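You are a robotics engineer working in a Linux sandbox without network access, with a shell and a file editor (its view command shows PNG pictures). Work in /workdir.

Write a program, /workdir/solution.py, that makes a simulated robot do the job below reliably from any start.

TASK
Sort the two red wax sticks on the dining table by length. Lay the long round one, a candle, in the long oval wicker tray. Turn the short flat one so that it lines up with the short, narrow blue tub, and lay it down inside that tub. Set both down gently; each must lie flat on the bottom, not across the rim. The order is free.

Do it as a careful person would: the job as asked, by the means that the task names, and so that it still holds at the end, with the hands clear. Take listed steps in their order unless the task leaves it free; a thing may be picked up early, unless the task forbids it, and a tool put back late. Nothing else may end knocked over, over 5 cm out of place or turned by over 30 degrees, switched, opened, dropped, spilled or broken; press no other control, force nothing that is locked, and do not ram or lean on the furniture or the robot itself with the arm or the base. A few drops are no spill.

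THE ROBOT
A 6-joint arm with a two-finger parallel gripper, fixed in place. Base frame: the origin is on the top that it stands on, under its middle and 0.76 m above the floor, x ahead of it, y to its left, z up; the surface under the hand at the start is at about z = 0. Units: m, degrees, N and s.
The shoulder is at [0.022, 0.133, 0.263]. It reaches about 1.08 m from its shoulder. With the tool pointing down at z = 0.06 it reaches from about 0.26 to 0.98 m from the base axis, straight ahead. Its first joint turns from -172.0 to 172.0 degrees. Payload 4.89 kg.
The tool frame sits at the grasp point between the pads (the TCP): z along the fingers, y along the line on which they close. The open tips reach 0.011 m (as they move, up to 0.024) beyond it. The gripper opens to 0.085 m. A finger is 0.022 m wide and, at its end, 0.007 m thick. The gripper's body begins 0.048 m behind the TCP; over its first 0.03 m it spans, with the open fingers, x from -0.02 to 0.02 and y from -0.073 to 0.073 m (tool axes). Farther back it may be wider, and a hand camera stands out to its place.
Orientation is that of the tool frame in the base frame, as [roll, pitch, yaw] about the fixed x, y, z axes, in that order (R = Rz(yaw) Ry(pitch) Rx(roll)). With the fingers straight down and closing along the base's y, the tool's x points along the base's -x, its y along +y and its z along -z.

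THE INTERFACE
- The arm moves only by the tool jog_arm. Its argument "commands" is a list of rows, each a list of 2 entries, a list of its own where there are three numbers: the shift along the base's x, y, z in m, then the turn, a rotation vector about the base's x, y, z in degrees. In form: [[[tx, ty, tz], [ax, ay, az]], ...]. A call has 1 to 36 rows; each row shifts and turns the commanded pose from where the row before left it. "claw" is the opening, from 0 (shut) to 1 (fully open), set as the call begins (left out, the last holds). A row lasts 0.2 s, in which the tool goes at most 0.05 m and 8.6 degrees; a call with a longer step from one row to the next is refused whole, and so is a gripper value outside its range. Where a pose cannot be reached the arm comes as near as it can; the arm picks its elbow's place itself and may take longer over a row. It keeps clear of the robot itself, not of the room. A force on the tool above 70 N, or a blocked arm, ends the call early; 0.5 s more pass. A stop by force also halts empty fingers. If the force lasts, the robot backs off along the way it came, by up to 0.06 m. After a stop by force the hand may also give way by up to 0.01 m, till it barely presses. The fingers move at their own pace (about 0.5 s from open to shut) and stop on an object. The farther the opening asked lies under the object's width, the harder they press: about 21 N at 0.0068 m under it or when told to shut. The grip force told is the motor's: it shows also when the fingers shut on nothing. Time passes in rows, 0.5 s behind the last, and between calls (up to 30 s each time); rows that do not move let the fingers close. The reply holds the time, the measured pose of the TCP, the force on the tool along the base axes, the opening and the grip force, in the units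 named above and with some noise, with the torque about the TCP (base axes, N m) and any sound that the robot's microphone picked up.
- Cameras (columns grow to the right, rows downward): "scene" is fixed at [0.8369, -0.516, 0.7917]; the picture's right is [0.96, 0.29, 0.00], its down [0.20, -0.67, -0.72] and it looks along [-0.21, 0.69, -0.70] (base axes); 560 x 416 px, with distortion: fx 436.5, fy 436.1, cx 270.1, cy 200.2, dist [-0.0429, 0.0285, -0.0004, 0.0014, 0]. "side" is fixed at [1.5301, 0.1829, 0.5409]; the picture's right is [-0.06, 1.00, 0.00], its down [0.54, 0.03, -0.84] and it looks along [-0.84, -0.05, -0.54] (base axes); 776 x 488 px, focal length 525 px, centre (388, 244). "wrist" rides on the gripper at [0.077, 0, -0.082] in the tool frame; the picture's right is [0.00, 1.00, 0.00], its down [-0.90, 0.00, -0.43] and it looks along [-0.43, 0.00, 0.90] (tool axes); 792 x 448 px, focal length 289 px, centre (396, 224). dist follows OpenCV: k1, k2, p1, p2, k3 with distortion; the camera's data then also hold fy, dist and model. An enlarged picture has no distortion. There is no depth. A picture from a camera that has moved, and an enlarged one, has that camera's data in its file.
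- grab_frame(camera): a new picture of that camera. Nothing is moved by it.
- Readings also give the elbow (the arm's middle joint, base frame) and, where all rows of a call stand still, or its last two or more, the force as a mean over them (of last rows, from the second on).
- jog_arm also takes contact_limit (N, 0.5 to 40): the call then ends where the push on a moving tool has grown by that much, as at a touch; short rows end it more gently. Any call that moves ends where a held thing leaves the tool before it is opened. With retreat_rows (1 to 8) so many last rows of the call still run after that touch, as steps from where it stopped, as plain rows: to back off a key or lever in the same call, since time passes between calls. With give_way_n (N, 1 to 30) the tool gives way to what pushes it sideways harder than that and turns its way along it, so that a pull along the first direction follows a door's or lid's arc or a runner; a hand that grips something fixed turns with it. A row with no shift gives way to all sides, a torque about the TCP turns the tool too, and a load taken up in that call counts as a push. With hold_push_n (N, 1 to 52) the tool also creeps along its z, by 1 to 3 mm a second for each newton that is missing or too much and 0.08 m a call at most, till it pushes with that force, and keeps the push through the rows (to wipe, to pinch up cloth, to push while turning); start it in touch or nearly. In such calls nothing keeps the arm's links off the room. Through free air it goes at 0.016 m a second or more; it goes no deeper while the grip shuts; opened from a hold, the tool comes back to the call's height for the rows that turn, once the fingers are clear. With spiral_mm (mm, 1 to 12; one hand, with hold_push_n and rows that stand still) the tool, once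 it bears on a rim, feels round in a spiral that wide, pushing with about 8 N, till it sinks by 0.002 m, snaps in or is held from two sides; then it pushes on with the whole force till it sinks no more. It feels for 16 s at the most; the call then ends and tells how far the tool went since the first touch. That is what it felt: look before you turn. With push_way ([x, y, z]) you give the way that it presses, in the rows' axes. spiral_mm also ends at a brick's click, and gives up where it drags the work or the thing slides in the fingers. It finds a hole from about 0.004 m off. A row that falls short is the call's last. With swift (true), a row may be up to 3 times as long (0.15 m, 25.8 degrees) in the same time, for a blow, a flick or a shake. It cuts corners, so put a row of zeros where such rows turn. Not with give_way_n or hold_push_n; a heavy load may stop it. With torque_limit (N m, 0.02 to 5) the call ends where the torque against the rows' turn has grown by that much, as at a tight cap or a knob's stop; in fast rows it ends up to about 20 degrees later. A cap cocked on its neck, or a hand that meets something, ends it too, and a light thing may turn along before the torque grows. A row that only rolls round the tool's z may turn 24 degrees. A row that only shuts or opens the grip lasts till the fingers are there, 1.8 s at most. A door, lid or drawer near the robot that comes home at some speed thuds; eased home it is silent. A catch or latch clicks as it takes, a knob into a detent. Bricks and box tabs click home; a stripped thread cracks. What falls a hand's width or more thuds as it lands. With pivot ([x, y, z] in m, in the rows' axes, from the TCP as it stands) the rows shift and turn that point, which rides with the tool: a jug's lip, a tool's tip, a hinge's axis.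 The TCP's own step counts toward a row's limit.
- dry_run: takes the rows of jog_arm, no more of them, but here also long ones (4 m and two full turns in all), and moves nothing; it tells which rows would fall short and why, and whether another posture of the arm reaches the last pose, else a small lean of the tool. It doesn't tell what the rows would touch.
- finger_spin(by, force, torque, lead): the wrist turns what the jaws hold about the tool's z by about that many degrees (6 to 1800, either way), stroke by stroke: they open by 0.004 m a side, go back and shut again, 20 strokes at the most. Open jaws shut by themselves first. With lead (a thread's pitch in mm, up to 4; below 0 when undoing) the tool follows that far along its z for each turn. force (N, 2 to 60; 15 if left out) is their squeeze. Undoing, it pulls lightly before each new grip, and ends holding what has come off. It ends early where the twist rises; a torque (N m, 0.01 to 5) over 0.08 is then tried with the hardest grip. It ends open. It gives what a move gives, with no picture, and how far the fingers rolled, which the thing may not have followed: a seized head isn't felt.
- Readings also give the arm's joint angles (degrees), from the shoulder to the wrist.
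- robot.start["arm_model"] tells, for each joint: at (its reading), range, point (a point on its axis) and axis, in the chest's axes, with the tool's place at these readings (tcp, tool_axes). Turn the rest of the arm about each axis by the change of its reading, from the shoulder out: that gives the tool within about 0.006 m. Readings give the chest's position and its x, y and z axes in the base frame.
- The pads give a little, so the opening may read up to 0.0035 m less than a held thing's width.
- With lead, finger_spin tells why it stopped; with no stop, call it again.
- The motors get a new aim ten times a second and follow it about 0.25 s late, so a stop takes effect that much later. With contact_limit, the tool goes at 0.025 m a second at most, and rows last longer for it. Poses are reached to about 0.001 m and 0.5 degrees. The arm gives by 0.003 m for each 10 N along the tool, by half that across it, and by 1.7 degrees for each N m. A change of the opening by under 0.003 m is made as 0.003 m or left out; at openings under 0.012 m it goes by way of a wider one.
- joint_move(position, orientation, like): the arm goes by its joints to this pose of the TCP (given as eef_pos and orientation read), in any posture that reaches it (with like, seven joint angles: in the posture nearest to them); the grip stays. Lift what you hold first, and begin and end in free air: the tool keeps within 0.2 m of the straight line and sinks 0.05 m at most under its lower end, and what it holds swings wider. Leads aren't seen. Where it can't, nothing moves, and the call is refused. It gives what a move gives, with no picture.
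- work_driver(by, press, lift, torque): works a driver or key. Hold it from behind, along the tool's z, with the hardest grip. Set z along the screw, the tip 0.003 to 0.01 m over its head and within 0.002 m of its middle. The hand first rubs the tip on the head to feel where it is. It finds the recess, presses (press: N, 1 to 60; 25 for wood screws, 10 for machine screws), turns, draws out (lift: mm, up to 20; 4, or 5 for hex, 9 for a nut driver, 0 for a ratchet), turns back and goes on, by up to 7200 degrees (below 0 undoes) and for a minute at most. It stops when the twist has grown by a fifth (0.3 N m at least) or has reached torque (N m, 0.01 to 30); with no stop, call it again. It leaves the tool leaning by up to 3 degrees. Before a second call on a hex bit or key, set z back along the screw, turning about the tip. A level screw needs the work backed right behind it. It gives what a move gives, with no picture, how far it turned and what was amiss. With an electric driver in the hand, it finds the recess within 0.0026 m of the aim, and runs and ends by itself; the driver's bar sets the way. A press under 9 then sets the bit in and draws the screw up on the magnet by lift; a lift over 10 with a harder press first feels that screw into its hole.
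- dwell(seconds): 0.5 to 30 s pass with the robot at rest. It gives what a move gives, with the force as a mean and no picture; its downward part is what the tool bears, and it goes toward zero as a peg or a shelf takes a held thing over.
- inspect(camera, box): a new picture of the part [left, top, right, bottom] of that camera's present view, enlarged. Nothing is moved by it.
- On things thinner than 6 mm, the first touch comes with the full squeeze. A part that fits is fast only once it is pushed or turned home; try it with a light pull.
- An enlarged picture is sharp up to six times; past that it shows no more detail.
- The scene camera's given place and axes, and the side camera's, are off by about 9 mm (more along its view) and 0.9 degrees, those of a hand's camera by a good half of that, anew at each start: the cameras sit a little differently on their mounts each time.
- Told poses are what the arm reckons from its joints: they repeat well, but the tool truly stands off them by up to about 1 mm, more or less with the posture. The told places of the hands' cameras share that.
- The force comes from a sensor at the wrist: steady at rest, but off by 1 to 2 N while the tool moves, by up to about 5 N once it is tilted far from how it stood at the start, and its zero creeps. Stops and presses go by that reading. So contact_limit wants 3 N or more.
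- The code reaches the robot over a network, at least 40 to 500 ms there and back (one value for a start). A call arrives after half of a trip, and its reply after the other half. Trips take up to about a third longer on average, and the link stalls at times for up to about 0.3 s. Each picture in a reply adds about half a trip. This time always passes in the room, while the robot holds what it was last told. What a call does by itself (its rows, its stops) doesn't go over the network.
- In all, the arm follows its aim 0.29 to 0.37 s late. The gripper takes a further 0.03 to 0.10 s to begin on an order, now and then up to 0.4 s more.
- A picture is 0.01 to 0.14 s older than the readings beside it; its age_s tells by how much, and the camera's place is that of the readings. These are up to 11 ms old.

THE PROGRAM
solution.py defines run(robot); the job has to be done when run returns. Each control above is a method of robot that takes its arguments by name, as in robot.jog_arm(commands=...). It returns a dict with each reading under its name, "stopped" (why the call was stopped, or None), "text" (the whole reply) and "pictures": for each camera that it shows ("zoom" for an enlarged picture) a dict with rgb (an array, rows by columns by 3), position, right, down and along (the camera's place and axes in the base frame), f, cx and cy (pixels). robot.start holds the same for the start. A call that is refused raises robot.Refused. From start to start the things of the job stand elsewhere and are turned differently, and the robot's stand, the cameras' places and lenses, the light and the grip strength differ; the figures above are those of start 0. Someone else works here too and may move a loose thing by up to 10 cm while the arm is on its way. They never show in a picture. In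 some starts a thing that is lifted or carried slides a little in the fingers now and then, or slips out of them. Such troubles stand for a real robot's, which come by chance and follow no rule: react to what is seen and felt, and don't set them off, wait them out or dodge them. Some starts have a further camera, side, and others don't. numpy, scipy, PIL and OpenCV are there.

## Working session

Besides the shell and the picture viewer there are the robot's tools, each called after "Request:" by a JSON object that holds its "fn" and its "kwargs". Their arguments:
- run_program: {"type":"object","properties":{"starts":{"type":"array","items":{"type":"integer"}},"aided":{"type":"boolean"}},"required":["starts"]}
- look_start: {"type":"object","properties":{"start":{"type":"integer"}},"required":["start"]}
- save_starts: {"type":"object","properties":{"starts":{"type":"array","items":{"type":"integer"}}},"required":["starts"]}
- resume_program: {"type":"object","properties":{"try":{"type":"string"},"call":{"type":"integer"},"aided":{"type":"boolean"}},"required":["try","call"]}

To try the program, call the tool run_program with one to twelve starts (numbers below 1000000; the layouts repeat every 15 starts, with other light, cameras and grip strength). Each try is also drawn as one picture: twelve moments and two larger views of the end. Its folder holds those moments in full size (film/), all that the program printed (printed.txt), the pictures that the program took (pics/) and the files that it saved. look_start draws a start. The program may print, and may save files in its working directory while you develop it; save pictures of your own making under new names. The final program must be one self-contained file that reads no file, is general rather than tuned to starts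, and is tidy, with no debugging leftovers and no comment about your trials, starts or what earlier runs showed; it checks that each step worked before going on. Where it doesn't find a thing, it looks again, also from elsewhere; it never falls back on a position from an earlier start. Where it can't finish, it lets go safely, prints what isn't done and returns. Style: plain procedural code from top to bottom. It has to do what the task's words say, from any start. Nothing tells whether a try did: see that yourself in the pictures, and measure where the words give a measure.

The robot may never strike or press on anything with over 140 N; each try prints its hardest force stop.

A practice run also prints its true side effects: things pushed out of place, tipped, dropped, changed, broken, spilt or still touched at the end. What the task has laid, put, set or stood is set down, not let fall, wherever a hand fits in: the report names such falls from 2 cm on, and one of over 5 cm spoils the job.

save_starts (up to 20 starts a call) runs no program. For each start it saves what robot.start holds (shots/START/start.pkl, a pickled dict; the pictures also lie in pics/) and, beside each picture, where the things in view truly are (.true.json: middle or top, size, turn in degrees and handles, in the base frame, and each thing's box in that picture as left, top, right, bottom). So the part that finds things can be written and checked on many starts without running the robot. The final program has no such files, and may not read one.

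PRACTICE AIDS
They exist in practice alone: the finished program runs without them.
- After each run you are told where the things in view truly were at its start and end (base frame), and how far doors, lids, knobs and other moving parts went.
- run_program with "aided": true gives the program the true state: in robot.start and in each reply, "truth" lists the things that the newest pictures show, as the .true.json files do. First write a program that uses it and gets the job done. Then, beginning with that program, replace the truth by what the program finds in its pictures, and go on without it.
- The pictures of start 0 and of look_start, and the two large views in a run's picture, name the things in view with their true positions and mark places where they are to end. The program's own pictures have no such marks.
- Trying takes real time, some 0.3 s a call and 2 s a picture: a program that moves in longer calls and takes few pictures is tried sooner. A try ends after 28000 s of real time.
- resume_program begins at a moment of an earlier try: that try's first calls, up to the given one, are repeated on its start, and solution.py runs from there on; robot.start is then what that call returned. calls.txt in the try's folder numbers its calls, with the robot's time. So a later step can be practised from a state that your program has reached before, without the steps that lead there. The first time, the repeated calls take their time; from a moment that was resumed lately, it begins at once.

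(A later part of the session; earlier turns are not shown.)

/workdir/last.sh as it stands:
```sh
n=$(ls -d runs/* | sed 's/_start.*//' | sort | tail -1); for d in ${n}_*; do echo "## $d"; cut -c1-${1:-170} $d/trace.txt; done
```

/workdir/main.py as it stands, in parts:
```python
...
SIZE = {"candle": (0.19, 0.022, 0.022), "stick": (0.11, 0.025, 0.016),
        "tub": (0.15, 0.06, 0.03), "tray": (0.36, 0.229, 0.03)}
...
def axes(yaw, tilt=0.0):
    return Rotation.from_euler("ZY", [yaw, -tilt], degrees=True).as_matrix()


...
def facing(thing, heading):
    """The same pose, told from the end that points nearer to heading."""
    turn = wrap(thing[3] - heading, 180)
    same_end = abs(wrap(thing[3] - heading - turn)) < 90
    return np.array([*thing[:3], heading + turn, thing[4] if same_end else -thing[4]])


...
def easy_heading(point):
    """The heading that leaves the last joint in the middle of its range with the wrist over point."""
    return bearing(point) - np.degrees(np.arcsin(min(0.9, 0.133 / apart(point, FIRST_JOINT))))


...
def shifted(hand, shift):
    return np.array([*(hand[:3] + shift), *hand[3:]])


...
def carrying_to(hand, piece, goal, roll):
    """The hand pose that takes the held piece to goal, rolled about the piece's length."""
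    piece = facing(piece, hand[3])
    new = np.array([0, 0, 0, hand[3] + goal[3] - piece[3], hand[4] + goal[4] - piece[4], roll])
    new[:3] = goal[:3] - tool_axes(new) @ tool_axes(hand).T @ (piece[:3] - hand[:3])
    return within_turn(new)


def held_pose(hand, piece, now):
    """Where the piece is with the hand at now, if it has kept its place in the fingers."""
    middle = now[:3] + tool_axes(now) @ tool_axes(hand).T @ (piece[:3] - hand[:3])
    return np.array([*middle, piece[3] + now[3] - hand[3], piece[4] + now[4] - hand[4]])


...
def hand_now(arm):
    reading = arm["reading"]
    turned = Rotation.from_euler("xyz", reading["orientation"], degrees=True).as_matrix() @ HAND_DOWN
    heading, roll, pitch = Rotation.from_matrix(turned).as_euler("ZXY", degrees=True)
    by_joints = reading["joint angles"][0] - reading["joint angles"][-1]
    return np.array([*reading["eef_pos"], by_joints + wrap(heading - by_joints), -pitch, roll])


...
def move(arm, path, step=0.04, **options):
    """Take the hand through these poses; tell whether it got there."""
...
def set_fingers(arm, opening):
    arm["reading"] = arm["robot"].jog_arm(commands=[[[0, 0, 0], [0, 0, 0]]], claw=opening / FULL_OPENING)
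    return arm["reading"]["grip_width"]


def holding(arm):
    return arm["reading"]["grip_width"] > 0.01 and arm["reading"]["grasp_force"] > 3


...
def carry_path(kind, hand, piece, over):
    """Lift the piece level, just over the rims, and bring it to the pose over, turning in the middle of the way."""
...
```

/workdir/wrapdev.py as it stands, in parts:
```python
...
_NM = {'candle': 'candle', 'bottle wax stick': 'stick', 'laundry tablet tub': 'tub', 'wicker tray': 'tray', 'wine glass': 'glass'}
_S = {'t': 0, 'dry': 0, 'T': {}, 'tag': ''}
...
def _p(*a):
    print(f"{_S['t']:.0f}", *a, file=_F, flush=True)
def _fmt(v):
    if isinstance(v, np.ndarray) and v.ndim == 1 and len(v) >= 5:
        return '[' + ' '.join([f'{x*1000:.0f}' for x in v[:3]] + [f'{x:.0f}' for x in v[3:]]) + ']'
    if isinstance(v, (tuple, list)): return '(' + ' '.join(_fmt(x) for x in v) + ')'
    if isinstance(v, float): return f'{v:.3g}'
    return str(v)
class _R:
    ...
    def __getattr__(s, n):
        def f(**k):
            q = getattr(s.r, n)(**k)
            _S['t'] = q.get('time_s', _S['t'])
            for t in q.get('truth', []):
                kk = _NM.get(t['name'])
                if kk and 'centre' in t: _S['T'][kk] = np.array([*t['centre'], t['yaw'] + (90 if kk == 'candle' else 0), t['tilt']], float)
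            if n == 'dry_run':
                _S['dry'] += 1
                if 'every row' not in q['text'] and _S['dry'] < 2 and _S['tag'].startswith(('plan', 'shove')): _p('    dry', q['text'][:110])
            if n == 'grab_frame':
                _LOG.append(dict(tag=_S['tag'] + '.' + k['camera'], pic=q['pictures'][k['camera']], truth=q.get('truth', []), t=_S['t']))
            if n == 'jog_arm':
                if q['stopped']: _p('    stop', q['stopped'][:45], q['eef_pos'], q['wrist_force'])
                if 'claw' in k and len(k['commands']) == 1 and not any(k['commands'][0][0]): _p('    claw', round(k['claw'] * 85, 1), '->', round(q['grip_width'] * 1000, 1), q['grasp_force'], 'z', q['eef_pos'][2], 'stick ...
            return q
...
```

```bash
cd /workdir && cat > mishap.py <<'EOF'


# ---- practice only: let a piece fall at a chosen place to test the recovery
import os, re
_CASES = {
 # kind, relative to, along, across, yaw, roll, underside height
 0: ('candle', 'tub', 0.0, 0.0, 80, 0, 0.036),      # across the rim
 1: ('candle', 'tub', 0.04, 0.0, 0, 0, 0.036),      # lengthwise over the tub
 2: ('candle', 'tub', 0.0, 0.043, 0, 0, 0.034),     # beside the tub
 3: ('candle', 'tub', 0.0, 0.075, 75, 0, 0.036),    # leaning from outside
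 4: ('stick', 'tub', 0.0, 0.0, 70, 0, 0.036),       # across the rim
 5: ('stick', 'tub', 0.035, 0.0, 0, 0, 0.036),      # one end on the end wall
 6: ('stick', 'tub', 0.0, 0.046, 0, 0, 0.034),      # beside the tub
 7: ('stick', 'tub', 0.0, 0.022, 8, 0, 0.036),      # on the side wall
 8: ('stick', 'tub', 0.0, 0.05, 60, 0, 0.036),      # leaning from outside
 9: ('candle', 'tray', 0.0, 0.07, 60, 0, 0.036),    # on the tray's rim
 10: ('stick', 'bread', 0.0, 0.05, 30, 0, 0.03),    # half on the bread
 11: ('stick', 'self', -0.05, -0.03, 0, 62, 0.03),  # on its narrow side
 12: ('stick', 'tub', 0.0, 0.0, 28, 0, 0.036),      # askew over the tub
 13: ('candle', 'tub', 0.0, 0.01, 20, 0, 0.036),    # askew over the tub
}
_bring_in = bring_in
_DONE = []
def bring_in(arm, kind, piece, holder, release):
    case = _CASES[_CASE(arm)]
    if kind != case[0] or _DONE: return _bring_in(arm, kind, piece, holder, release)
    _DONE.append(1)
    _, ref, al, ac, yaw, roll, under = case
    base = {'self': np.array([*piece[:3], 0, 0]), 'bread': np.array([*_S.get('bread', [0.5, 0.15, 0]), 0, 0])}.get(ref, arm['known'].get(ref))
    hand = hand_now(arm); piece = facing(piece, hand[3])
    base = facing(base, 0)
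    side = np.sign(np.dot(axes(base[3])[:2, 1], [-1, 0] if ref == 'tray' else [-0.5, 1]))
    spot = base[:3] + axes(base[3]) @ [al, ac * side, 0]
    goal = facing(np.array([*spot[:2], under + SIZE[kind][2] / 2, piece[3] if ref == 'self' else base[3] + yaw, 0]), easy_heading(spot))
    over = carrying_to(hand, piece, goal, roll)
    if roll: over[2] = max(over[2], 0.05)
    high = shifted(over, [0, 0, 0.008])
    ok = move(arm, [*carry_path(kind, hand, piece, high), over], step=0.025)
    if not holding(arm): _DONE.clear()
    arm['known'][kind] = np.array([*held_pose(hand, piece, hand_now(arm))[:2], SIZE[kind][2] / 2, goal[3], 0])
    set_fingers(arm, 0.04)
    arm['robot'].dwell(seconds=1)
    _p('== LET FALL', case, ok, 'true', _fmt(_S['T'][kind]), 'tub', _fmt(_S['T']['tub']))
    return False
def _CASE(arm):
    if 'case' not in _S:
        m = re.search(r'start(\d+)', os.getcwd())
        _S['case'] = (int(m.group(1)) // 1000 - 1) % len(_CASES) if m else int(np.asarray(arm['robot'].start['pictures']['scene']['rgb']).sum()) % len(_CASES)
        _p('== case', _S['case'], os.getcwd())
    return _S['case']
EOF
python3 - <<'EOF'
w=open('/workdir/wrapdev.py').read()
w=w.replace("                kk = _NM.get(t['name'])\n","                kk = _NM.get(t['name'])\n                if t['name'] == 'slice of bread' and t['centre'][0] > _S.get('bread', [0])[0]: _S['bread'] = t['centre']\n")
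open('/workdir/wrapdev.py','w').write(w)
EOF
cat main.py wrapdev.py mishap.py > solution.py; python3 -c "import solution"; python3 -c "print([(s,s%15) for s in (1012,2010,3010,4006)])"
```

```text
[(1012, 7), (2010, 0), (3010, 10), (4006, 1)]
```

Request:
{"fn": "run_program", "kwargs": {"starts": [1012,2010], "aided": true}}

```text
start 1012: the program ran to its end; ended at 190 s after 136 calls; force stops 0; side effects: none; picture: runs/019_start1012/film.png
truly, at the start (base frame, m): candle middle [0.519, -0.056, 0.011], turned -106.0 degrees; wicker tray top [0.972, -0.05, 0.008], turned 178.0 degrees; bottle wax stick middle [0.466, 0.35, 0.008], turned -167.0 degrees; laundry tablet tub top [0.687, -0.099, 0.004], turned -83.0 degrees; slice of bread middle [0.5, 0.151, 0.007]; laundry tablet tub middle [0.687, -0.099, 0.015], turned -83.0 degrees; slice of bread middle [0.35, 0.151, 0.007]; wine glass middle [0.7, 0.43, 0.068], turned 180.0 degrees
truly, at the end (base frame, m): candle middle [0.97, -0.048, 0.019], turned -93.0 degrees; wicker tray top [0.972, -0.05, 0.008], turned 178.0 degrees; bottle wax stick middle [0.687, -0.098, 0.012], turned 97.0 degrees; laundry tablet tub top [0.687, -0.099, 0.004], turned -83.0 degrees; laundry tablet tub middle [0.687, -0.099, 0.015], turned -83.0 degrees; wicker tray middle [0.972, -0.05, 0.014], turned 178.0 degrees; slice of bread middle [0.5, 0.151, 0.007]
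The candle lies in the tray.
The stick lies in the tub.

start 2010: the program ran to its end; ended at 142 s after 107 calls; force stops 0; side effects: none; picture: runs/019_start2010/film.png
truly, at the start (base frame, m): candle middle [0.492, 0.03, 0.011], turned -167.0 degrees; wicker tray top [0.995, 0.051, 0.008], turned -153.0 degrees; bottle wax stick middle [0.459, 0.369, 0.008], turned -9.0 degrees; laundry tablet tub top [0.686, -0.023, 0.004], turned 164.0 degrees; slice of bread middle [0.5, 0.201, 0.007]; slice of bread middle [0.35, 0.201, 0.007]; laundry tablet tub middle [0.686, -0.023, 0.015], turned 164.0 degrees; croissant middle [0.2, 0.2, 0.027], turned -160.0 degrees
truly, at the end (base frame, m): candle middle [1.002, 0.052, 0.019], turned -61.0 degrees; wicker tray top [0.995, 0.051, 0.008], turned -153.0 degrees; bottle wax stick middle [0.686, -0.023, 0.012], turned -16.0 degrees; laundry tablet tub top [0.687, -0.023, 0.004], turned 164.0 degrees; laundry tablet tub middle [0.687, -0.023, 0.015], turned 164.0 degrees; wicker tray middle [0.995, 0.051, 0.014], turned -153.0 degrees; slice of bread middle [0.5, 0.201, 0.007]
The candle lies in the tray.
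The stick lies in the tub.
```

```bash
cd /workdir && sh last.sh 175
```

```text
## runs/019_start1012
19 calibrate  None [ 4.2 -1.4 -3. ]
27 is_done candle False true [519 -56 11 -16 0]
33 locate candle [519 -55 11 164 0] true [519 -56 11 -16 0]
36 plan_move candle ([519 -56 11 164 -0] (-15.9 0 0 -6) (-2.7 0 1)) dry 28 true [519 -56 11 -16 0]
60     claw 0.0 -> 21.6 31.9 z 0.0285 stick z 0.008
60 pick_up candle [519 -56 11 -16 -0] true [519 -56 11 -16 0]
60 == case 0 /workdir/runs/019_start1012
65     claw 40.0 -> 40.5 0.1 z 0.0642 stick z 0.008
67 == LET FALL ('candle', 'tub', 0.0, 0.0, 80, 0, 0.036) True true [687 -98 41 -3 11] tub [687 -99 15 -83 0]
73 is_done candle False true [687 -98 41 -3 11]
78 locate candle [683 -99 11 177 -0] true [687 -98 41 -3 11]
81 plan_move candle ([686 -98 39 178 -4] (-2.4 0.02 8 0) (-3 0 0)) dry 2 true [687 -98 41 -3 11]
92     claw 0.0 -> 21.6 31.8 z 0.0584 stick z 0.008
92 pick_up candle [685 -98 42 -3 0] true [687 -98 41 -2 11]
100     stop stopped in row 13: the force on the tool chan [0.9854, -0.0489, 0.0362] [-0.6, 0.1, 2.2]
100 bring_in candle True true [970 -48 19 -3 11]
102     claw 29.6 -> 29.7 0.1 z 0.0362 stick z 0.008
108 is_done candle True true [970 -48 19 -3 11]
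112 is_done stick False true [466 350 8 -167 0]
120 locate stick [466 350 8 13 0] true [466 350 8 -167 0]
122 plan_move stick ([467 350 2 13 8] (12.8 0 0 0) (-83 0 0)) dry 2 true [466 350 8 -167 0]
135     claw 0.0 -> 24.9 31.9 z 0.0278 stick z 0.008
135 pick_up stick [468 351 8 13 -0] true [466 350 8 -167 0]
146     stop stopped in row 15: the force on the tool chan [0.6867, -0.1012, 0.0315] [-0.9, -0.8, 1.9]
146 bring_in stick True true [687 -98 12 97 0] tub [687 -99 15 -83 0]
152     claw 38.0 -> 30.4 0.0 z 0.0316 stick z 0.012
153     claw 26.2 -> 24.9 2.7 z 0.0319 stick z 0.012
157     claw 29.0 -> 28.8 0.1 z 0.0455 stick z 0.012
157 let_go_in_tub stick None true [687 -98 12 97 0] tub [687 -99 15 -83 0]
170 is_done stick True true [687 -98 12 97 0]
176 is_done candle True true [970 -48 19 -3 11]
187 is_done stick True true [687 -98 12 97 0]
## runs/019_start2010
18 calibrate  None [-1.4  1.7  1.8]
22 is_done candle False true [492 30 11 -77 0]
26 locate candle [492 30 11 103 -0] true [492 30 11 -77 0]
28 plan_move candle ([492 30 11 103 -0] (103 0 8 0) (28.6 0 0)) dry 2 true [492 30 11 -77 0]
41     claw 0.0 -> 22.0 38.9 z 0.0279 stick z 0.008
41 pick_up candle [492 31 11 103 -0] true [492 30 11 -77 1]
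41 == case 1 /workdir/runs/019_start2010
49     claw 40.0 -> 40.3 0.1 z 0.0629 stick z 0.008
50 == LET FALL ('candle', 'tub', 0.04, 0.0, 0, 0, 0.036) True true [723 -35 34 166 16] tub [686 -23 15 164 0]
56 is_done candle False true [723 -35 34 166 16]
59 locate candle [723 -36 11 164 -0] true [723 -35 34 166 16]
60 plan_move candle ([723 -35 35 164 -12] (-16.2 0.02 -8 0) (-151 0 0)) dry 2 true [723 -35 34 166 16]
68     claw 0.0 -> 21.5 39.1 z 0.0556 stick z 0.008
68 pick_up candle [723 -35 34 -16 12] true [723 -35 34 166 16]
78     stop stopped in row 13: the force on the tool chan [0.9819, 0.0416, 0.036] [0.7, -0.4, 0.4]
78 bring_in candle True true [1002 53 19 29 12]
79     claw 29.5 -> 29.6 0.0 z 0.0359 stick z 0.008
88 is_done candle True true [1002 52 19 29 11]
91 is_done stick False true [459 369 8 -9 0]
96 locate stick [459 369 8 171 -0] true [459 369 8 -9 0]
98 plan_move stick ([459 369 8 171 -0] (-8.72 0 0 0) (-16.2 0 0)) dry 2 true [459 369 8 -9 0]
107     claw 0.0 -> 24.9 38.9 z 0.0273 stick z 0.008
107 pick_up stick [460 369 8 -9 -0] true [459 369 8 -9 0]
116     stop stopped in row 16: the force on the tool chan [0.6875, -0.0233, 0.031] [0.0, -0.5, 1.3]
116 bring_in stick True true [686 -23 12 -16 0] tub [686 -23 15 164 0]
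122     claw 38.0 -> 30.4 0.0 z 0.0311 stick z 0.012
123     claw 26.2 -> 24.9 0.9 z 0.0313 stick z 0.012
126     claw 29.0 -> 28.7 0.1 z 0.0452 stick z 0.012
126 let_go_in_tub stick None true [686 -23 12 -16 0] tub [687 -23 15 164 0]
132 is_done stick True true [686 -23 12 -16 0]
135 is_done candle True true [1002 52 19 29 11]
140 is_done stick True true [686 -23 12 -16 0]
```

```bash
cd /workdir && cat > ed.py <<'EOF'
class Ed:
    def __init__(s,f='/workdir/main.py'): s.f=f; s.s=open(f).read()
    def rep(s,a,b,n=1):
        assert s.s.count(a)==n,(s.s.count(a),a); s.s=s.s.replace(a,b)
    def between(s,a,b,new):
        i=s.s.index(a); j=s.s.index(b,i) if b else len(s.s); s.s=s.s[:i]+new+s.s[j:]
    def save(s): open(s.f,'w').write(s.s)
EOF
python3 - <<'EOF'
from ed import Ed
e=Ed()
e.rep('''np.array([*piece[:2], height, piece[3], 0]), hand[5])''','''np.array([*piece[:2], height, hand[3], 0]), hand[5])''')
e.rep('''        if piece[2] > level + 0.005 or abs(piece[4]) > 6:
''','''        if piece[2] + SIZE[kind][0] / 4 * np.sin(np.radians(abs(piece[4]))) > level + 0.007:
''')
e.save()
EOF
cat main.py wrapdev.py mishap.py > solution.py; python3 -c "import solution"
cat > last.sh <<'EOF'
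n=$(ls -d runs/* | sed 's/_start.*//' | sort | tail -1); for d in ${n}_*; do echo "## $d"; grep -v -E "${2:-calibrate|is_done .* False|locate|== case|claw (38|29|26|40)|force on the tool}" $d/trace.txt | sed 's/ stick z.*//' | cut -c1-${1:-170}; done
EOF
```

```text
(no output)
```

Request:
{"fn": "run_program", "kwargs": {"starts": [3010,4006,5010,6003,7004,8003], "aided": true}}

```text
start 3010: the program ran to its end; ended at 218 s after 148 calls; force stops 0; side effects: none; picture: runs/020_start3010/film.png
truly, at the start (base frame, m): candle middle [0.492, -0.047, 0.011], turned -128.0 degrees; wicker tray top [0.897, -0.043, 0.008], turned -81.0 degrees; bottle wax stick middle [0.65, 0.219, 0.008], turned -62.0 degrees; laundry tablet tub top [0.65, -0.069, 0.004], turned -92.0 degrees
truly, at the end (base frame, m): candle middle [0.899, -0.045, 0.019], turned -172.0 degrees; wicker tray top [0.897, -0.043, 0.008], turned -81.0 degrees; bottle wax stick middle [0.651, -0.069, 0.012], turned -93.0 degrees; laundry tablet tub top [0.651, -0.069, 0.004], turned -93.0 degrees; laundry tablet tub middle [0.651, -0.069, 0.015], turned -93.0 degrees; wicker tray middle [0.897, -0.043, 0.014], turned -81.0 degrees; slice of bread middle [0.5, 0.151, 0.007]
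The candle lies in the tray.
The stick lies in the tub.

start 4006: the program ran to its end; ended at 133 s after 120 calls; force stops 0; side effects: none; picture: runs/020_start4006/film.png
truly, at the start (base frame, m): candle middle [0.455, -0.06, 0.011], turned -74.0 degrees; wicker tray top [0.92, -0.002, 0.008], turned -84.0 degrees; bottle wax stick middle [0.465, 0.328, 0.008], turned -78.0 degrees; laundry tablet tub top [0.652, 0.03, 0.004], turned -15.0 degrees; slice of bread middle [0.5, 0.151, 0.007]; slice of bread middle [0.35, 0.151, 0.007]; laundry tablet tub middle [0.652, 0.03, 0.015], turned -15.0 degrees; croissant middle [0.2, 0.15, 0.027], turned -160.0 degrees
truly, at the end (base frame, m): candle middle [0.922, -0.001, 0.019], turned 9.0 degrees; wicker tray top [0.92, -0.002, 0.008], turned -84.0 degrees; bottle wax stick middle [0.652, 0.029, 0.012], turned -15.0 degrees; laundry tablet tub top [0.652, 0.029, 0.004], turned -15.0 degrees; laundry tablet tub middle [0.652, 0.029, 0.015], turned -15.0 degrees; slice of bread middle [0.5, 0.151, 0.007]; wicker tray middle [0.92, -0.002, 0.014], turned -84.0 degrees; slice of bread middle [0.35, 0.151, 0.007]
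The candle lies in the tray.
The stick lies in the tub.

start 5010: the program ran to its end; ended at 166 s after 133 calls; force stops 0; side effects: none; picture: runs/020_start5010/film.png
truly, at the start (base frame, m): candle middle [0.492, 0.03, 0.011], turned -167.0 degrees; wicker tray top [0.995, 0.051, 0.008], turned -153.0 degrees; bottle wax stick middle [0.459, 0.369, 0.008], turned -9.0 degrees; laundry tablet tub top [0.686, -0.023, 0.004], turned 164.0 degrees; laundry tablet tub middle [0.686, -0.023, 0.015], turned 164.0 degrees
truly, at the end (base frame, m): candle middle [0.997, 0.048, 0.019], turned -64.0 degrees; wicker tray top [0.995, 0.051, 0.008], turned -153.0 degrees; bottle wax stick middle [0.685, -0.023, 0.012], turned 163.0 degrees; laundry tablet tub top [0.686, -0.024, 0.004], turned 164.0 degrees; laundry tablet tub middle [0.686, -0.024, 0.015], turned 164.0 degrees; wicker tray middle [0.995, 0.051, 0.014], turned -153.0 degrees; slice of bread middle [0.5, 0.201, 0.007]
The candle lies in the tray.
The stick lies in the tub.

start 6003: the program ran to its end; ended at 172 s after 146 calls; force stops 0; side effects: none; picture: runs/020_start6003/film.png
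truly, at the start (base frame, m): candle middle [0.279, 0.013, 0.011], turned -110.0 degrees; wicker tray top [1.053, 0.033, 0.008], turned -171.0 degrees; bottle wax stick middle [0.702, 0.309, 0.008], turned 55.0 degrees; laundry tablet tub top [0.7, -0.062, 0.004], turned -82.0 degrees; laundry tablet tub middle [0.7, -0.062, 0.015], turned -82.0 degrees
truly, at the end (base frame, m): candle middle [1.054, 0.033, 0.019], turned -80.0 degrees; wicker tray top [1.053, 0.033, 0.008], turned -170.0 degrees; bottle wax stick middle [0.701, -0.066, 0.012], turned -82.0 degrees; laundry tablet tub top [0.7, -0.062, 0.004], turned -82.0 degrees; laundry tablet tub middle [0.7, -0.062, 0.015], turned -82.0 degrees; slice of bread middle [0.55, 0.151, 0.007]; wicker tray middle [1.053, 0.033, 0.014], turned -170.0 degrees
The candle lies in the tray.
The stick lies in the tub.

start 7004: the program ran to its end; ended at 193 s after 133 calls; force stops 0; side effects: none; picture: runs/020_start7004/film.png
truly, at the start (base frame, m): candle middle [0.464, -0.093, 0.011], turned -83.0 degrees; wicker tray top [0.998, -0.091, 0.008], turned -176.0 degrees; bottle wax stick middle [0.576, 0.351, 0.008], turned -22.0 degrees; laundry tablet tub top [0.724, -0.078, 0.004], turned 11.0 degrees; slice of bread middle [0.4, 0.151, 0.007]; slice of bread middle [0.55, 0.151, 0.007]; laundry tablet tub middle [0.724, -0.078, 0.015], turned 11.0 degrees; croissant middle [0.25, 0.15, 0.027], turned -160.0 degrees
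truly, at the end (base frame, m): candle middle [1.001, -0.086, 0.019], turned -87.0 degrees; wicker tray top [0.998, -0.091, 0.008], turned -176.0 degrees; bottle wax stick middle [0.721, -0.079, 0.012], turned 11.0 degrees; laundry tablet tub top [0.724, -0.078, 0.004], turned 11.0 degrees; laundry tablet tub middle [0.724, -0.078, 0.015], turned 11.0 degrees; wicker tray middle [0.998, -0.091, 0.014], turned -176.0 degrees; slice of bread middle [0.55, 0.151, 0.007]
The candle lies in the tray.
The stick lies in the tub.

start 8003: the program ran to its end; ended at 179 s after 119 calls; force stops 0; side effects: none; picture: runs/020_start8003/film.png
truly, at the start (base frame, m): candle middle [0.399, -0.115, 0.011], turned -150.0 degrees; wicker tray top [1.038, 0.068, 0.008], turned -4.0 degrees; bottle wax stick middle [0.564, 0.319, 0.008], turned 108.0 degrees; laundry tablet tub top [0.796, -0.081, 0.004], turned -99.0 degrees; slice of bread middle [0.55, 0.151, 0.007]; slice of bread middle [0.4, 0.151, 0.007]; croissant middle [0.25, 0.15, 0.027], turned -160.0 degrees; wine glass middle [0.75, 0.43, 0.068], turned 180.0 degrees; laundry tablet tub middle [0.796, -0.081, 0.015], turned -99.0 degrees
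truly, at the end (base frame, m): candle middle [1.027, 0.069, 0.019], turned -95.0 degrees; wicker tray top [1.038, 0.068, 0.008], turned -4.0 degrees; bottle wax stick middle [0.795, -0.083, 0.012], turned 81.0 degrees; laundry tablet tub top [0.796, -0.081, 0.004], turned -99.0 degrees; laundry tablet tub middle [0.796, -0.081, 0.015], turned -99.0 degrees; wicker tray middle [1.038, 0.068, 0.014], turned -4.0 degrees; slice of bread middle [0.55, 0.151, 0.007]
The candle lies in the tray.
The stick lies in the tub.
```

```bash
cd /workdir && sh last.sh 150 "calibrate|is_done|locate|== case|claw|force on the tool|let_go_in"
```

```text
## runs/020_start3010
30 plan_move candle ([493 -48 11 142 -0] (-38.2 0 0 0) (-82.1 0 0)) dry 2 true [492 -47 11 -38 0]
40 pick_up candle [493 -48 11 -38 0] true [492 -46 11 -38 0]
47 == LET FALL ('candle', 'tub', 0.0, 0.043, 0, 0, 0.034) True true [608 -68 11 268 1] tub [650 -69 15 -92 0]
61 plan_move candle None dry 0 true [608 -68 11 268 1]
79 shove candle None true [611 -11 11 267 11]
95 plan_move candle ([612 -13 11 87 -0] (-92.8 -0.04 0 0) (-82 0 0)) dry 2 true [611 -11 11 267 11]
108 pick_up candle [612 -13 11 -93 -0] true [612 -11 11 267 11]
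116 bring_in candle True true [899 -45 19 -82 11]
134 plan_move stick ([651 218 8 118 -0] (-62 0 0 0) (-92.7 0 0)) dry 2 true [650 219 8 -62 0]
147 pick_up stick None true [679 126 8 -62 0]
159 plan_move stick ([680 125 8 118 -0] (-62.3 0 0 0) (-92.7 0 0)) dry 2 true [679 126 8 -62 0]
171 pick_up stick [681 124 8 -62 -0] true [680 126 8 -62 0]
179 bring_in stick True true [651 -69 12 -93 1] tub [651 -69 15 -93 0]
186     stop stopped in row 1: the held thing left the too [0.6518, -0.071, 0.0317] [-0.2, 0.1, 0.6]
## runs/020_start4006
26 plan_move candle ([455 -61 11 16 -0] (16.2 0 0 0) (-82.3 0 0)) dry 2 true [455 -60 11 16 0]
35 pick_up candle [455 -60 11 16 -0] true [455 -60 11 16 0]
42 == LET FALL ('candle', 'tub', 0.0, 0.075, 75, 0, 0.036) True true [663 109 30 84 67] tub [652 30 15 -15 0]
53 plan_move candle ([664 108 29 59 -12] (-121 0 0 0) (-81.4 0 0)) dry 2 true [663 109 30 84 67]
65 pick_up candle [664 108 30 -121 12] true [662 109 30 84 66]
72 bring_in candle True true [921 -1 20 99 65]
88 plan_move stick ([467 328 8 102 0] (-78 0 0 0) (-15.4 0 0)) dry 2 true [465 328 8 -78 0]
100 pick_up stick [466 327 8 -78 -0] true [465 328 8 -78 0]
108 bring_in stick True true [651 30 12 -15 0] tub [652 30 15 -15 0]
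## runs/020_start5010
27 plan_move candle ([491 32 12 101 -8] (101 0 8 0) (27.3 0 0)) dry 2 true [492 30 11 -77 0]
40 pick_up candle None true [561 -36 11 -74 35]
54 plan_move candle ([561 -37 11 106 -0] (-74.4 0 8 0) (25.3 0 0)) dry 2 true [561 -36 11 -74 35]
64 pick_up candle [561 -36 11 -75 -0] true [561 -36 11 -74 34]
75 bring_in candle True true [997 48 20 26 34]
91 plan_move stick ([460 368 8 170 -0] (-9.75 0 0 0) (-16.9 0 0)) dry 2 true [459 369 8 -9 0]
100 pick_up stick [461 368 8 -10 -0] true [459 368 8 -9 0]
108 == LET FALL ('stick', 'tub', 0.0, 0.0, 70, 0, 0.036) True true [685 -26 38 53 0] tub [686 -23 15 164 0]
119 plan_move stick ([685 -27 38 52 -1] (-128 0 0 0) (-16.9 0 0)) dry 2 true [685 -26 38 53 0]
132 pick_up stick [685 -28 40 -128 -2] true [686 -26 38 52 0]
140 bring_in stick True true [685 -24 14 163 2] tub [686 -23 15 164 0]
## runs/020_start6003
26 plan_move candle ([279 14 11 160 -0] (-19.9 0 -24 0) (-170 0 0)) dry 2 true [279 13 11 -20 0]
34 pick_up candle None true [229 -72 11 174 91]
48 plan_move candle ([230 -72 11 174 0] (-186 0 30 0) (9.9 0 0)) dry 2 true [229 -72 11 174 91]
59 pick_up candle [228 -72 11 -186 -0] true [229 -72 11 174 91]
74 bring_in candle True true [1054 32 19 10 98]
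88 plan_move stick ([702 309 8 56 0] (55.8 0 0 0) (-81.6 0 0)) dry 2 true [702 309 8 55 0]
98 pick_up stick [703 311 8 56 -0] true [702 309 8 56 0]
108 == LET FALL ('stick', 'tub', 0.035, 0.0, 0, 0, 0.036) True true [705 -93 27 -82 16] tub [700 -62 15 -82 0]
123 plan_move stick ([706 -92 31 98 -18] (98.2 -0.02 8 0) (98.4 0 0)) dry 2 true [705 -93 27 -82 16]
135 pick_up stick [705 -92 31 98 -19] true [706 -93 27 -81 16]
141 bring_in stick True true [701 -65 12 -82 0] tub [700 -62 15 -82 0]
## runs/020_start7004
30 plan_move candle ([465 -94 11 7 -0] (6.76 0 16 0) (3.7 0 0)) dry 2 true [464 -93 11 7 0]
42 pick_up candle [466 -94 11 7 -0] true [464 -94 11 7 0]
52 bring_in candle True true [1001 -89 20 3 7]
69 plan_move stick ([577 351 8 157 -0] (-22.5 0 0 0) (10.8 0 0)) dry 2 true [576 351 8 -22 0]
80 pick_up stick [577 350 8 -22 -0] true [576 351 8 -22 0]
88 == LET FALL ('stick', 'tub', 0.0, 0.046, 0, 0, 0.034) True true [715 -33 8 11 0] tub [724 -78 15 11 0]
103 plan_move stick None dry 0 true [715 -33 8 11 0]
123 shove stick None true [661 -45 8 12 0] tub [724 -78 15 11 0]
143 plan_move stick ([661 -46 8 12 0] (11.9 -0.04 0 0) (10.8 0 0)) dry 2 true [661 -45 8 12 0]
154 pick_up stick [665 -45 8 12 0] true [661 -45 8 12 0]
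160 bring_in stick True true [722 -78 12 11 0] tub [724 -78 15 11 0]
## runs/020_start8003
33 plan_move candle ([400 -116 11 120 -0] (-59.7 0 16 0) (-4.7 0 1)) dry 2 true [399 -115 11 -60 0]
44 pick_up candle [399 -116 11 -60 0] true [399 -115 11 -60 1]
55 bring_in candle True true [1027 64 19 -5 1]
74 plan_move stick ([566 319 8 108 -0] (-71.6 0 0 0) (-98.6 0 0)) dry 2 true [564 319 8 108 0]
87 pick_up stick [565 319 8 -72 -0] true [564 319 8 108 0]
96 == LET FALL ('stick', 'tub', 0.0, 0.022, 8, 0, 0.036) True true [863 -51 8 109 0] tub [796 -81 15 -99 0]
115 plan_move stick ([865 -51 8 109 -0] (109 -0.02 0 0) (81.3 0 0)) dry 2 true [863 -51 8 109 0]
130 pick_up stick [864 -50 8 108 -0] true [864 -51 8 109 0]
137 bring_in stick True true [796 -83 12 82 0] tub [796 -81 15 -99 0]
```

Request:
{"fn": "run_program", "kwargs": {"starts": [9012,10001,11001,12009,13003,14014], "aided": true}}

```text
start 9012: the program ran to its end; ended at 284 s after 209 calls; force stops 0; side effects: none; picture: runs/021_start9012/film.png
truly, at the start (base frame, m): candle middle [0.338, -0.088, 0.011], turned -87.0 degrees; wicker tray top [0.885, 0.042, 0.008], turned 88.0 degrees; bottle wax stick middle [0.595, 0.363, 0.008], turned -14.0 degrees; laundry tablet tub top [0.643, 0.154, 0.004], turned 107.0 degrees; laundry tablet tub middle [0.643, 0.154, 0.015], turned 107.0 degrees; slice of bread middle [0.5, 0.201, 0.007]; slice of bread middle [0.35, 0.201, 0.007]; croissant middle [0.2, 0.2, 0.027], turned -160.0 degrees
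truly, at the end (base frame, m): candle middle [0.885, 0.042, 0.019], turned 178.0 degrees; wicker tray top [0.885, 0.042, 0.008], turned 89.0 degrees; bottle wax stick middle [0.672, 0.163, 0.012], turned 103.0 degrees; laundry tablet tub top [0.66, 0.16, 0.004], turned 103.0 degrees; laundry tablet tub middle [0.66, 0.16, 0.015], turned 103.0 degrees; slice of bread middle [0.5, 0.201, 0.007]; wicker tray middle [0.885, 0.042, 0.014], turned 89.0 degrees; slice of bread middle [0.35, 0.201, 0.007]; wine glass middle [0.7, 0.48, 0.068], turned 180.0 degrees
The candle lies in the tray.
The stick lies in the tub.

start 10001: the program ran to its end; ended at 307 s after 221 calls; force stops 0; side effects: none; picture: runs/021_start10001/film.png
truly, at the start (base frame, m): candle middle [0.47, -0.008, 0.011], turned -90.0 degrees; wicker tray top [0.969, -0.05, 0.008], turned 85.0 degrees; bottle wax stick middle [0.608, 0.327, 0.008], turned -78.0 degrees; laundry tablet tub top [0.628, -0.126, 0.004], turned 174.0 degrees; slice of bread middle [0.5, 0.151, 0.007]; slice of bread middle [0.35, 0.151, 0.007]; laundry tablet tub middle [0.628, -0.126, 0.015], turned 174.0 degrees; croissant middle [0.2, 0.15, 0.027], turned -160.0 degrees
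truly, at the end (base frame, m): candle middle [0.94, -0.047, 0.019], turned -6.0 degrees; wicker tray top [0.969, -0.05, 0.008], turned 85.0 degrees; bottle wax stick middle [0.627, -0.126, 0.012], turned -6.0 degrees; laundry tablet tub top [0.628, -0.126, 0.004], turned 174.0 degrees; laundry tablet tub middle [0.628, -0.126, 0.015], turned 174.0 degrees; wicker tray middle [0.969, -0.05, 0.014], turned 85.0 degrees; slice of bread middle [0.5, 0.151, 0.007]
The candle lies in the tray.
The stick lies in the tub.

start 11001: the program ran to its end; ended at 177 s after 154 calls; force stops 0; side effects: none; picture: runs/021_start11001/film.png
truly, at the start (base frame, m): candle middle [0.315, 0.045, 0.011], turned 125.0 degrees; wicker tray top [1.055, 0.046, 0.008], turned 81.0 degrees; bottle wax stick middle [0.626, 0.391, 0.008], turned 71.0 degrees; laundry tablet tub top [0.722, -0.1, 0.004], turned -10.0 degrees; slice of bread middle [0.55, 0.201, 0.007]; slice of bread middle [0.4, 0.201, 0.007]; wine glass middle [0.75, 0.48, 0.068], turned 180.0 degrees; croissant middle [0.25, 0.2, 0.027], turned -160.0 degrees; laundry tablet tub middle [0.722, -0.1, 0.015], turned -10.0 degrees
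truly, at the end (base frame, m): candle middle [1.048, 0.045, 0.019], turned -10.0 degrees; wicker tray top [1.055, 0.046, 0.008], turned 81.0 degrees; bottle wax stick middle [0.721, -0.1, 0.012], turned -10.0 degrees; laundry tablet tub top [0.723, -0.1, 0.004], turned -10.0 degrees; laundry tablet tub middle [0.723, -0.1, 0.015], turned -10.0 degrees; wicker tray middle [1.055, 0.046, 0.014], turned 81.0 degrees
The candle lies in the tray.
The stick lies in the tub.

start 12009: the program ran to its end; ended at 131 s after 108 calls; force stops 0; side effects: none; picture: runs/021_start12009/film.png
truly, at the start (base frame, m): candle middle [0.323, -0.12, 0.011], turned -96.0 degrees; wicker tray top [0.9, 0.05, 0.008], turned -90.0 degrees; bottle wax stick middle [0.639, 0.277, 0.008], turned 1.0 degrees; laundry tablet tub top [0.694, -0.131, 0.004], turned -22.0 degrees; slice of bread middle [0.4, 0.151, 0.007]; slice of bread middle [0.55, 0.151, 0.007]; croissant middle [0.25, 0.15, 0.027], turned -160.0 degrees; wine glass middle [0.75, 0.43, 0.068], turned 180.0 degrees
truly, at the end (base frame, m): candle middle [0.899, 0.051, 0.019], turned 180.0 degrees; wicker tray top [0.9, 0.05, 0.008], turned -90.0 degrees; bottle wax stick middle [0.693, -0.131, 0.012], turned -22.0 degrees; laundry tablet tub top [0.694, -0.131, 0.004], turned -22.0 degrees; laundry tablet tub middle [0.694, -0.131, 0.015], turned -22.0 degrees; wicker tray middle [0.9, 0.05, 0.014], turned -90.0 degrees; slice of bread middle [0.55, 0.151, 0.007]
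The candle lies in the tray.
The stick lies in the tub.

start 13003: the program ran to its end; ended at 168 s after 120 calls; force stops 0; side effects: none; picture: runs/021_start13003/film.png
truly, at the start (base frame, m): candle middle [0.324, -0.098, 0.011], turned 14.0 degrees; wicker tray top [0.942, 0.003, 0.008], turned 16.0 degrees; bottle wax stick middle [0.495, 0.31, 0.008], turned 92.0 degrees; laundry tablet tub top [0.666, -0.091, 0.004], turned 120.0 degrees; wine glass middle [0.7, 0.43, 0.068], turned 180.0 degrees; slice of bread middle [0.5, 0.151, 0.007]; slice of bread middle [0.35, 0.151, 0.007]; soup spoon middle [0.64, 0.621, 0.005], turned 180.0 degrees; croissant middle [0.2, 0.15, 0.027], turned -160.0 degrees
truly, at the end (base frame, m): candle middle [0.926, 0.011, 0.019], turned 107.0 degrees; wicker tray top [0.942, 0.003, 0.008], turned 16.0 degrees; bottle wax stick middle [0.666, -0.091, 0.012], turned 120.0 degrees; laundry tablet tub top [0.666, -0.091, 0.004], turned 120.0 degrees; laundry tablet tub middle [0.666, -0.091, 0.015], turned 120.0 degrees; wicker tray middle [0.942, 0.003, 0.014], turned 16.0 degrees; slice of bread middle [0.5, 0.151, 0.007]
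The candle lies in the tray.
The stick lies in the tub.

start 14014: the program ran to its end; ended at 245 s after 233 calls; force stops 0; side effects: none; picture: runs/021_start14014/film.png
truly, at the start (base frame, m): candle middle [0.329, -0.114, 0.011], turned 149.0 degrees; wicker tray top [1.055, -0.018, 0.008], turned -157.0 degrees; bottle wax stick middle [0.585, 0.334, 0.008], turned 106.0 degrees; laundry tablet tub top [0.736, -0.077, 0.004], turned 139.0 degrees; slice of bread middle [0.55, 0.151, 0.007]; slice of bread middle [0.4, 0.151, 0.007]; croissant middle [0.25, 0.15, 0.027], turned -160.0 degrees; laundry tablet tub middle [0.736, -0.077, 0.015], turned 139.0 degrees; wine glass middle [0.75, 0.43, 0.068], turned 180.0 degrees
truly, at the end (base frame, m): candle middle [1.048, -0.016, 0.019], turned 115.0 degrees; wicker tray top [1.062, -0.017, 0.008], turned -156.0 degrees; bottle wax stick middle [0.757, -0.086, 0.012], turned 141.0 degrees; laundry tablet tub top [0.757, -0.087, 0.004], turned 141.0 degrees; laundry tablet tub middle [0.757, -0.087, 0.015], turned 141.0 degrees; wicker tray middle [1.062, -0.017, 0.014], turned -156.0 degrees; slice of bread middle [0.55, 0.151, 0.007]
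The candle lies in the tray.
The stick lies in the tub.
```

```bash
cd /workdir && for s in 9012 10001 14014; do echo "## $s"; grep -v -E "calibrate|is_done .* False|locate|== case|claw (38|29|26|40)" runs/021_start$s/trace.txt | sed 's/ stick z.*//; s/stop stopped in row/stop/; s/the force on the tool chan[a-z]*/F/' | cut -c1-150; done; for s in 11001 12009 13003; do echo "## $s"; grep -A3 "LET FALL" runs/021_start$s/trace.txt | cut -c1-150;  done
```

```text
## 9012
29 plan_move candle ([338 -88 11 3 -0] (3.12 0 -8 0) (-91.9 0 0)) dry 2 true [338 -88 11 3 0]
39     claw 0.0 -> 22.0 38.3 z 0.0276
39 pick_up candle [339 -88 11 3 -0] true [338 -87 11 3 0]
50     stop 13: F [0.8844, 0.0382, 0.0379] [-0.3, 0.4, 0.0]
50 bring_in candle True true [885 41 21 268 10]
58 is_done candle True true [885 42 19 268 11]
68 plan_move stick ([595 363 8 166 -0] (-14.2 0 0 0) (-73.1 0 0)) dry 2 true [595 363 8 -14 0]
79     claw 0.0 -> 24.8 39.0 z 0.0276
79 pick_up stick [596 363 8 -14 -0] true [595 363 8 -14 0]
81     stop 8: the held thing left the too [0.5952, 0.2429, 0.0699] [-0.3, -0.1, 0.1]
84 == LET FALL ('stick', 'tub', 0.0, 0.05, 60, 0, 0.036) False true [595 291 8 -13 0] tub [643 154 15 107 0]
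101 plan_move stick ([594 291 8 167 -0] (-13.2 0 0 0) (-73.1 0 0)) dry 2 true [595 291 8 -13 0]
111     claw 0.0 -> 24.8 38.8 z 0.0275
111 pick_up stick [596 290 8 -13 -0] true [594 290 8 -13 0]
114     stop 10: the held thing left the to [0.5953, 0.1416, 0.071] [-0.4, 0.4, -0.2]
117 == LET FALL ('stick', 'tub', 0.0, 0.05, 60, 0, 0.036) False true [574 143 15 -63 13] tub [644 153 15 107 0]
133 plan_move stick ([576 144 8 117 -0] (-63.3 -0.02 0 0) (-72.9 0 0)) dry 2 true [574 143 15 -63 13]
144     claw 0.0 -> 27.6 38.8 z 0.028
145     claw 42.0 -> 42.0 0.0 z 0.0274
147 pick_up stick None true [575 143 15 -63 12]
163 plan_move stick ([576 144 8 117 -0] (117 0.02 0 0) (107 0 0)) dry 2 true [575 143 15 -63 12]
176     claw 0.0 -> 26.8 38.2 z 0.0366
176 pick_up stick [576 143 19 117 -1] true [575 143 14 -63 12]
185 == LET FALL ('stick', 'tub', 0.0, 0.05, 60, 0, 0.036) True true [594 134 31 165 30] tub [644 153 15 107 0]
201 plan_move stick ([594 134 27 165 -24] (-15.1 -0.02 0 0) (-73 0 0)) dry 2 true [594 134 31 165 30]
211     claw 0.0 -> 0.0 31.2 z 0.0543
212     claw 42.0 -> 42.4 0.1 z 0.0542
214 pick_up stick None true [587 114 25 154 21]
229 plan_move stick ([585 113 27 153 -23] (-27.2 0 0 0) (-72.5 0 0)) dry 2 true [587 114 25 154 21]
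240     claw 0.0 -> 26.4 38.5 z 0.0487
240 pick_up stick [585 114 30 -26 9] true [587 113 25 153 21]
248     stop 14: F [0.6598, 0.1599, 0.0403] [0.4, 0.1, 0.9]
248 bring_in stick True true [660 161 15 103 11] tub [659 161 15 103 0]
251     claw 27.0 -> 27.2 0.1 z 0.0432
253     claw 0.0 -> 0.0 29.0 z 0.0444
255 let_go_in_tub stick None true [672 163 12 103 0] tub [660 160 15 103 0]
268 is_done stick True true [672 163 12 103 0]
273 is_done candle True true [885 42 19 268 11]
282 is_done stick True true [672 163 12 103 0]
## 10001
33 plan_move candle ([470 -8 11 0 0] (0.259 0 0 0) (-95.7 0 1)) dry 2 true [470 -8 11 0 0]
44     claw 0.0 -> 21.6 30.7 z 0.0264
44 pick_up candle [470 -8 11 0 0] true [470 -8 11 0 0]
53 == LET FALL ('candle', 'tray', 0.0, 0.07, 60, 0, 0.036) True true [908 -33 34 -25 51] tub [628 -126 15 174 0]
65 plan_move candle ([917 -20 32 144 7] (-35.7 0 0 0) (-96 0 1)) dry 2 true [918 -20 33 136 134]
76     claw 0.0 -> 21.6 30.9 z 0.0477
76 pick_up candle [917 -20 33 -36 -7] true [918 -20 33 136 134]
84     stop 14: F [0.9413, -0.0473, 0.0352] [0.0, -0.4, 0.4]
84 bring_in candle True true [941 -47 21 83 135]
94 is_done candle True true [940 -47 19 84 127]
107 plan_move stick ([609 327 8 102 0] (102 0 0 0) (-6.12 0 0)) dry 2 true [608 327 8 -78 0]
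121 pick_up stick None true [637 239 8 -78 0]
139 plan_move stick ([638 239 8 102 -0] (-78 0 0 0) (-6.07 0 0)) dry 2 true [637 239 8 -78 0]
153     claw 0.0 -> 24.8 30.9 z 0.0276
153 pick_up stick [638 238 8 -78 -0] true [638 239 8 -78 0]
155     stop 5: the held thing left the too [0.6358, 0.1858, 0.0695] [-0.4, -0.4, -0.4]
155 bring_in stick False true [638 231 8 -78 0] tub [628 -126 15 174 0]
169 plan_move stick ([639 231 8 102 -0] (-78 0 0 0) (-6.14 0 0)) dry 2 true [638 231 8 -78 0]
183     claw 0.0 -> 24.8 30.7 z 0.0276
183 pick_up stick [638 230 8 -78 -0] true [639 231 8 -78 0]
187     stop 15: the held thing left the to [0.6322, -0.0012, 0.0697] [-0.1, -0.5, -0.7]
187 bring_in stick False true [633 38 8 -46 0] tub [628 -126 15 174 0]
199 plan_move stick ([633 38 8 134 -0] (-46.5 0 0 0) (-6.11 0 0)) dry 2 true [633 38 8 -46 0]
211     claw 0.0 -> 24.8 30.6 z 0.0281
211 pick_up stick [634 37 8 -46 -0] true [633 38 8 -46 0]
213     stop 6: the held thing left the too [0.6317, -0.0334, 0.0694] [-0.2, -0.4, -0.2]
213 bring_in stick False true [631 1 8 -46 0] tub [628 -126 15 174 0]
227 plan_move stick ([631 1 8 134 -0] (-46.1 0 0 0) (-6.13 0 0)) dry 2 true [631 1 8 -46 0]
239     claw 0.0 -> 25.1 31.0 z 0.0276
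239 pick_up stick [631 1 8 -46 -0] true [631 1 8 -46 0]
240     stop 4: the held thing left the too [0.6309, -0.0316, 0.0697] [-0.1, -0.4, 0.1]
240 bring_in stick False true [631 1 8 -47 0] tub [628 -126 15 174 0]
255 plan_move stick ([631 1 8 133 -0] (-47 0 0 0) (-6.08 0 0)) dry 2 true [631 1 8 -47 0]
266     claw 0.0 -> 25.1 30.5 z 0.0279
266 pick_up stick [632 1 8 -47 -0] true [631 1 8 -47 0]
274     stop 15: F [0.6277, -0.1265, 0.0318] [-0.4, -0.5, -0.2]
274 bring_in stick True true [627 -126 12 -6 0] tub [628 -126 15 174 0]
285 let_go_in_tub stick None true [627 -126 12 -6 0] tub [628 -126 15 174 0]
292 is_done stick True true [627 -126 12 -6 0]
298 is_done candle True true [940 -47 19 84 127]
305 is_done stick True true [627 -126 12 -6 0]
## 14014
27 plan_move candle ([330 -116 11 59 -0] (-121 0 24 0) (23.7 0 0)) dry 2 true [329 -114 11 239 0]
38     claw 0.0 -> 22.1 36.1 z 0.0279
38 pick_up candle [331 -115 11 -121 -0] true [330 -115 11 239 0]
40     stop 6: the held thing left the too [0.4135, -0.1002, 0.0698] [1.8, 0.5, -1.1]
43 == LET FALL ('candle', 'tub', 0.0, 0.01, 20, 0, 0.036) False true [406 -136 11 61 101] tub [736 -77 15 139 0]
57 plan_move candle ([409 -134 13 59 -8] (-121 0 24 0) (21.6 0 0)) dry 2 true [406 -136 11 61 101]
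68     claw 0.0 -> 22.1 35.5 z 0.0289
68 pick_up candle [407 -138 11 -120 -0] true [434 -86 11 61 104]
77 == LET FALL ('candle', 'tub', 0.0, 0.01, 20, 0, 0.036) True true [690 -59 35 161 147] tub [736 -77 15 140 0]
87 plan_move candle ([687 -57 29 154 5] (-26.5 -0.04 16 0) (22.9 0 0)) dry 2 true [690 -59 35 161 147]
96     claw 0.0 -> 21.6 36.0 z 0.0621
96 pick_up candle [692 -60 36 -26 -12] true [690 -59 35 161 147]
98     stop 12: the held thing left the to [0.866, -0.0376, 0.0714] [-1.9, 0.2, 3.0]
98 bring_in candle False true [859 -30 33 -11 19]
107 plan_move candle ([866 -31 21 165 -12] (-14.6 0 24 0) (23 0 0)) dry 2 true [859 -30 33 -11 19]
111 pick_up candle None true [859 -30 33 -11 19]
118 plan_move candle ([861 -30 32 165 -12] (-14.5 -0.04 16 0) (24.3 0 0)) dry 2 true [859 -30 33 -11 19]
128 pick_up candle None true [859 -30 33 -11 19]
135 plan_move candle ([861 -30 32 165 -13] (-14.6 0.04 -8 0) (-155 8 1)) dry 10 true [859 -30 33 -11 19]
143     claw 0.0 -> 21.6 36.5 z 0.0564
143 pick_up candle [863 -30 32 -15 12] true [859 -28 33 -11 19]
153     stop 13: F [1.0038, -0.0285, 0.0362] [0.6, 0.1, 0.5]
153 bring_in candle True true [1046 -10 22 206 22]
163 is_done candle True true [1048 -16 19 205 11]
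172 plan_move stick ([587 334 8 106 0] (-73.8 0 0 0) (-39.2 0 0)) dry 2 true [585 334 8 106 0]
183     claw 0.0 -> 24.9 36.3 z 0.028
183 pick_up stick [587 333 8 -74 -0] true [586 334 8 106 0]
185     stop 5: the held thing left the too [0.6054, 0.2867, 0.0703] [0.1, 0.5, 0.5]
185 bring_in stick False true [589 331 8 107 0] tub [756 -86 15 141 0]
197 plan_move stick ([591 332 8 107 0] (-72.6 0 0 0) (-39.2 0 0)) dry 2 true [589 331 8 107 0]
209     claw 0.0 -> 24.9 35.7 z 0.0272
209 pick_up stick [591 331 8 -73 -0] true [590 332 8 107 0]
217     stop 15: F [0.7581, -0.0874, 0.0339] [0.4, -0.2, 2.0]
217 bring_in stick True true [757 -86 12 141 0] tub [757 -87 15 141 0]
227 let_go_in_tub stick None true [757 -86 12 141 0] tub [757 -87 15 141 0]
234 is_done stick True true [757 -86 12 141 0]
237 is_done candle True true [1048 -16 19 205 11]
243 is_done stick True true [757 -86 12 141 0]
## 11001
112 == LET FALL ('stick', 'bread', 0.0, 0.05, 30, 0, 0.03) True true [548 252 21 31 3] tub [722 -100 15 -10 0]
118 is_done stick False true [548 252 21 31 3]
121 locate stick [548 252 8 31 0] true [548 252 21 31 3]
123 plan_move stick ([548 252 16 31 5] (31 0 0 0) (-10.1 0 0)) dry 2 true [548 252 21 31 3]
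## 12009
78 == LET FALL ('stick', 'self', -0.05, -0.03, 0, 62, 0.03) True true [588 254 8 2 0] tub [694 -131 15 -22 0]
85 is_done stick False true [588 254 8 2 0]
88 locate stick [588 254 8 2 -0] true [588 254 8 2 0]
90 plan_move stick ([588 254 8 2 -0] (1.58 0 0 0) (-22.4 0 0)) dry 2 true [588 254 8 2 0]
## 13003
99 == LET FALL ('stick', 'tub', 0.0, 0.0, 28, 0, 0.036) True true [665 -90 38 148 0] tub [666 -91 15 120 0]
108 is_done stick False true [665 -90 38 148 0]
112 locate stick [666 -90 8 149 -0] true [665 -90 38 148 0]
114 plan_move stick ([665 -91 37 148 -1] (-31.5 0 0 0) (-59.7 0 0)) dry 2 true [665 -90 38 148 0]
```

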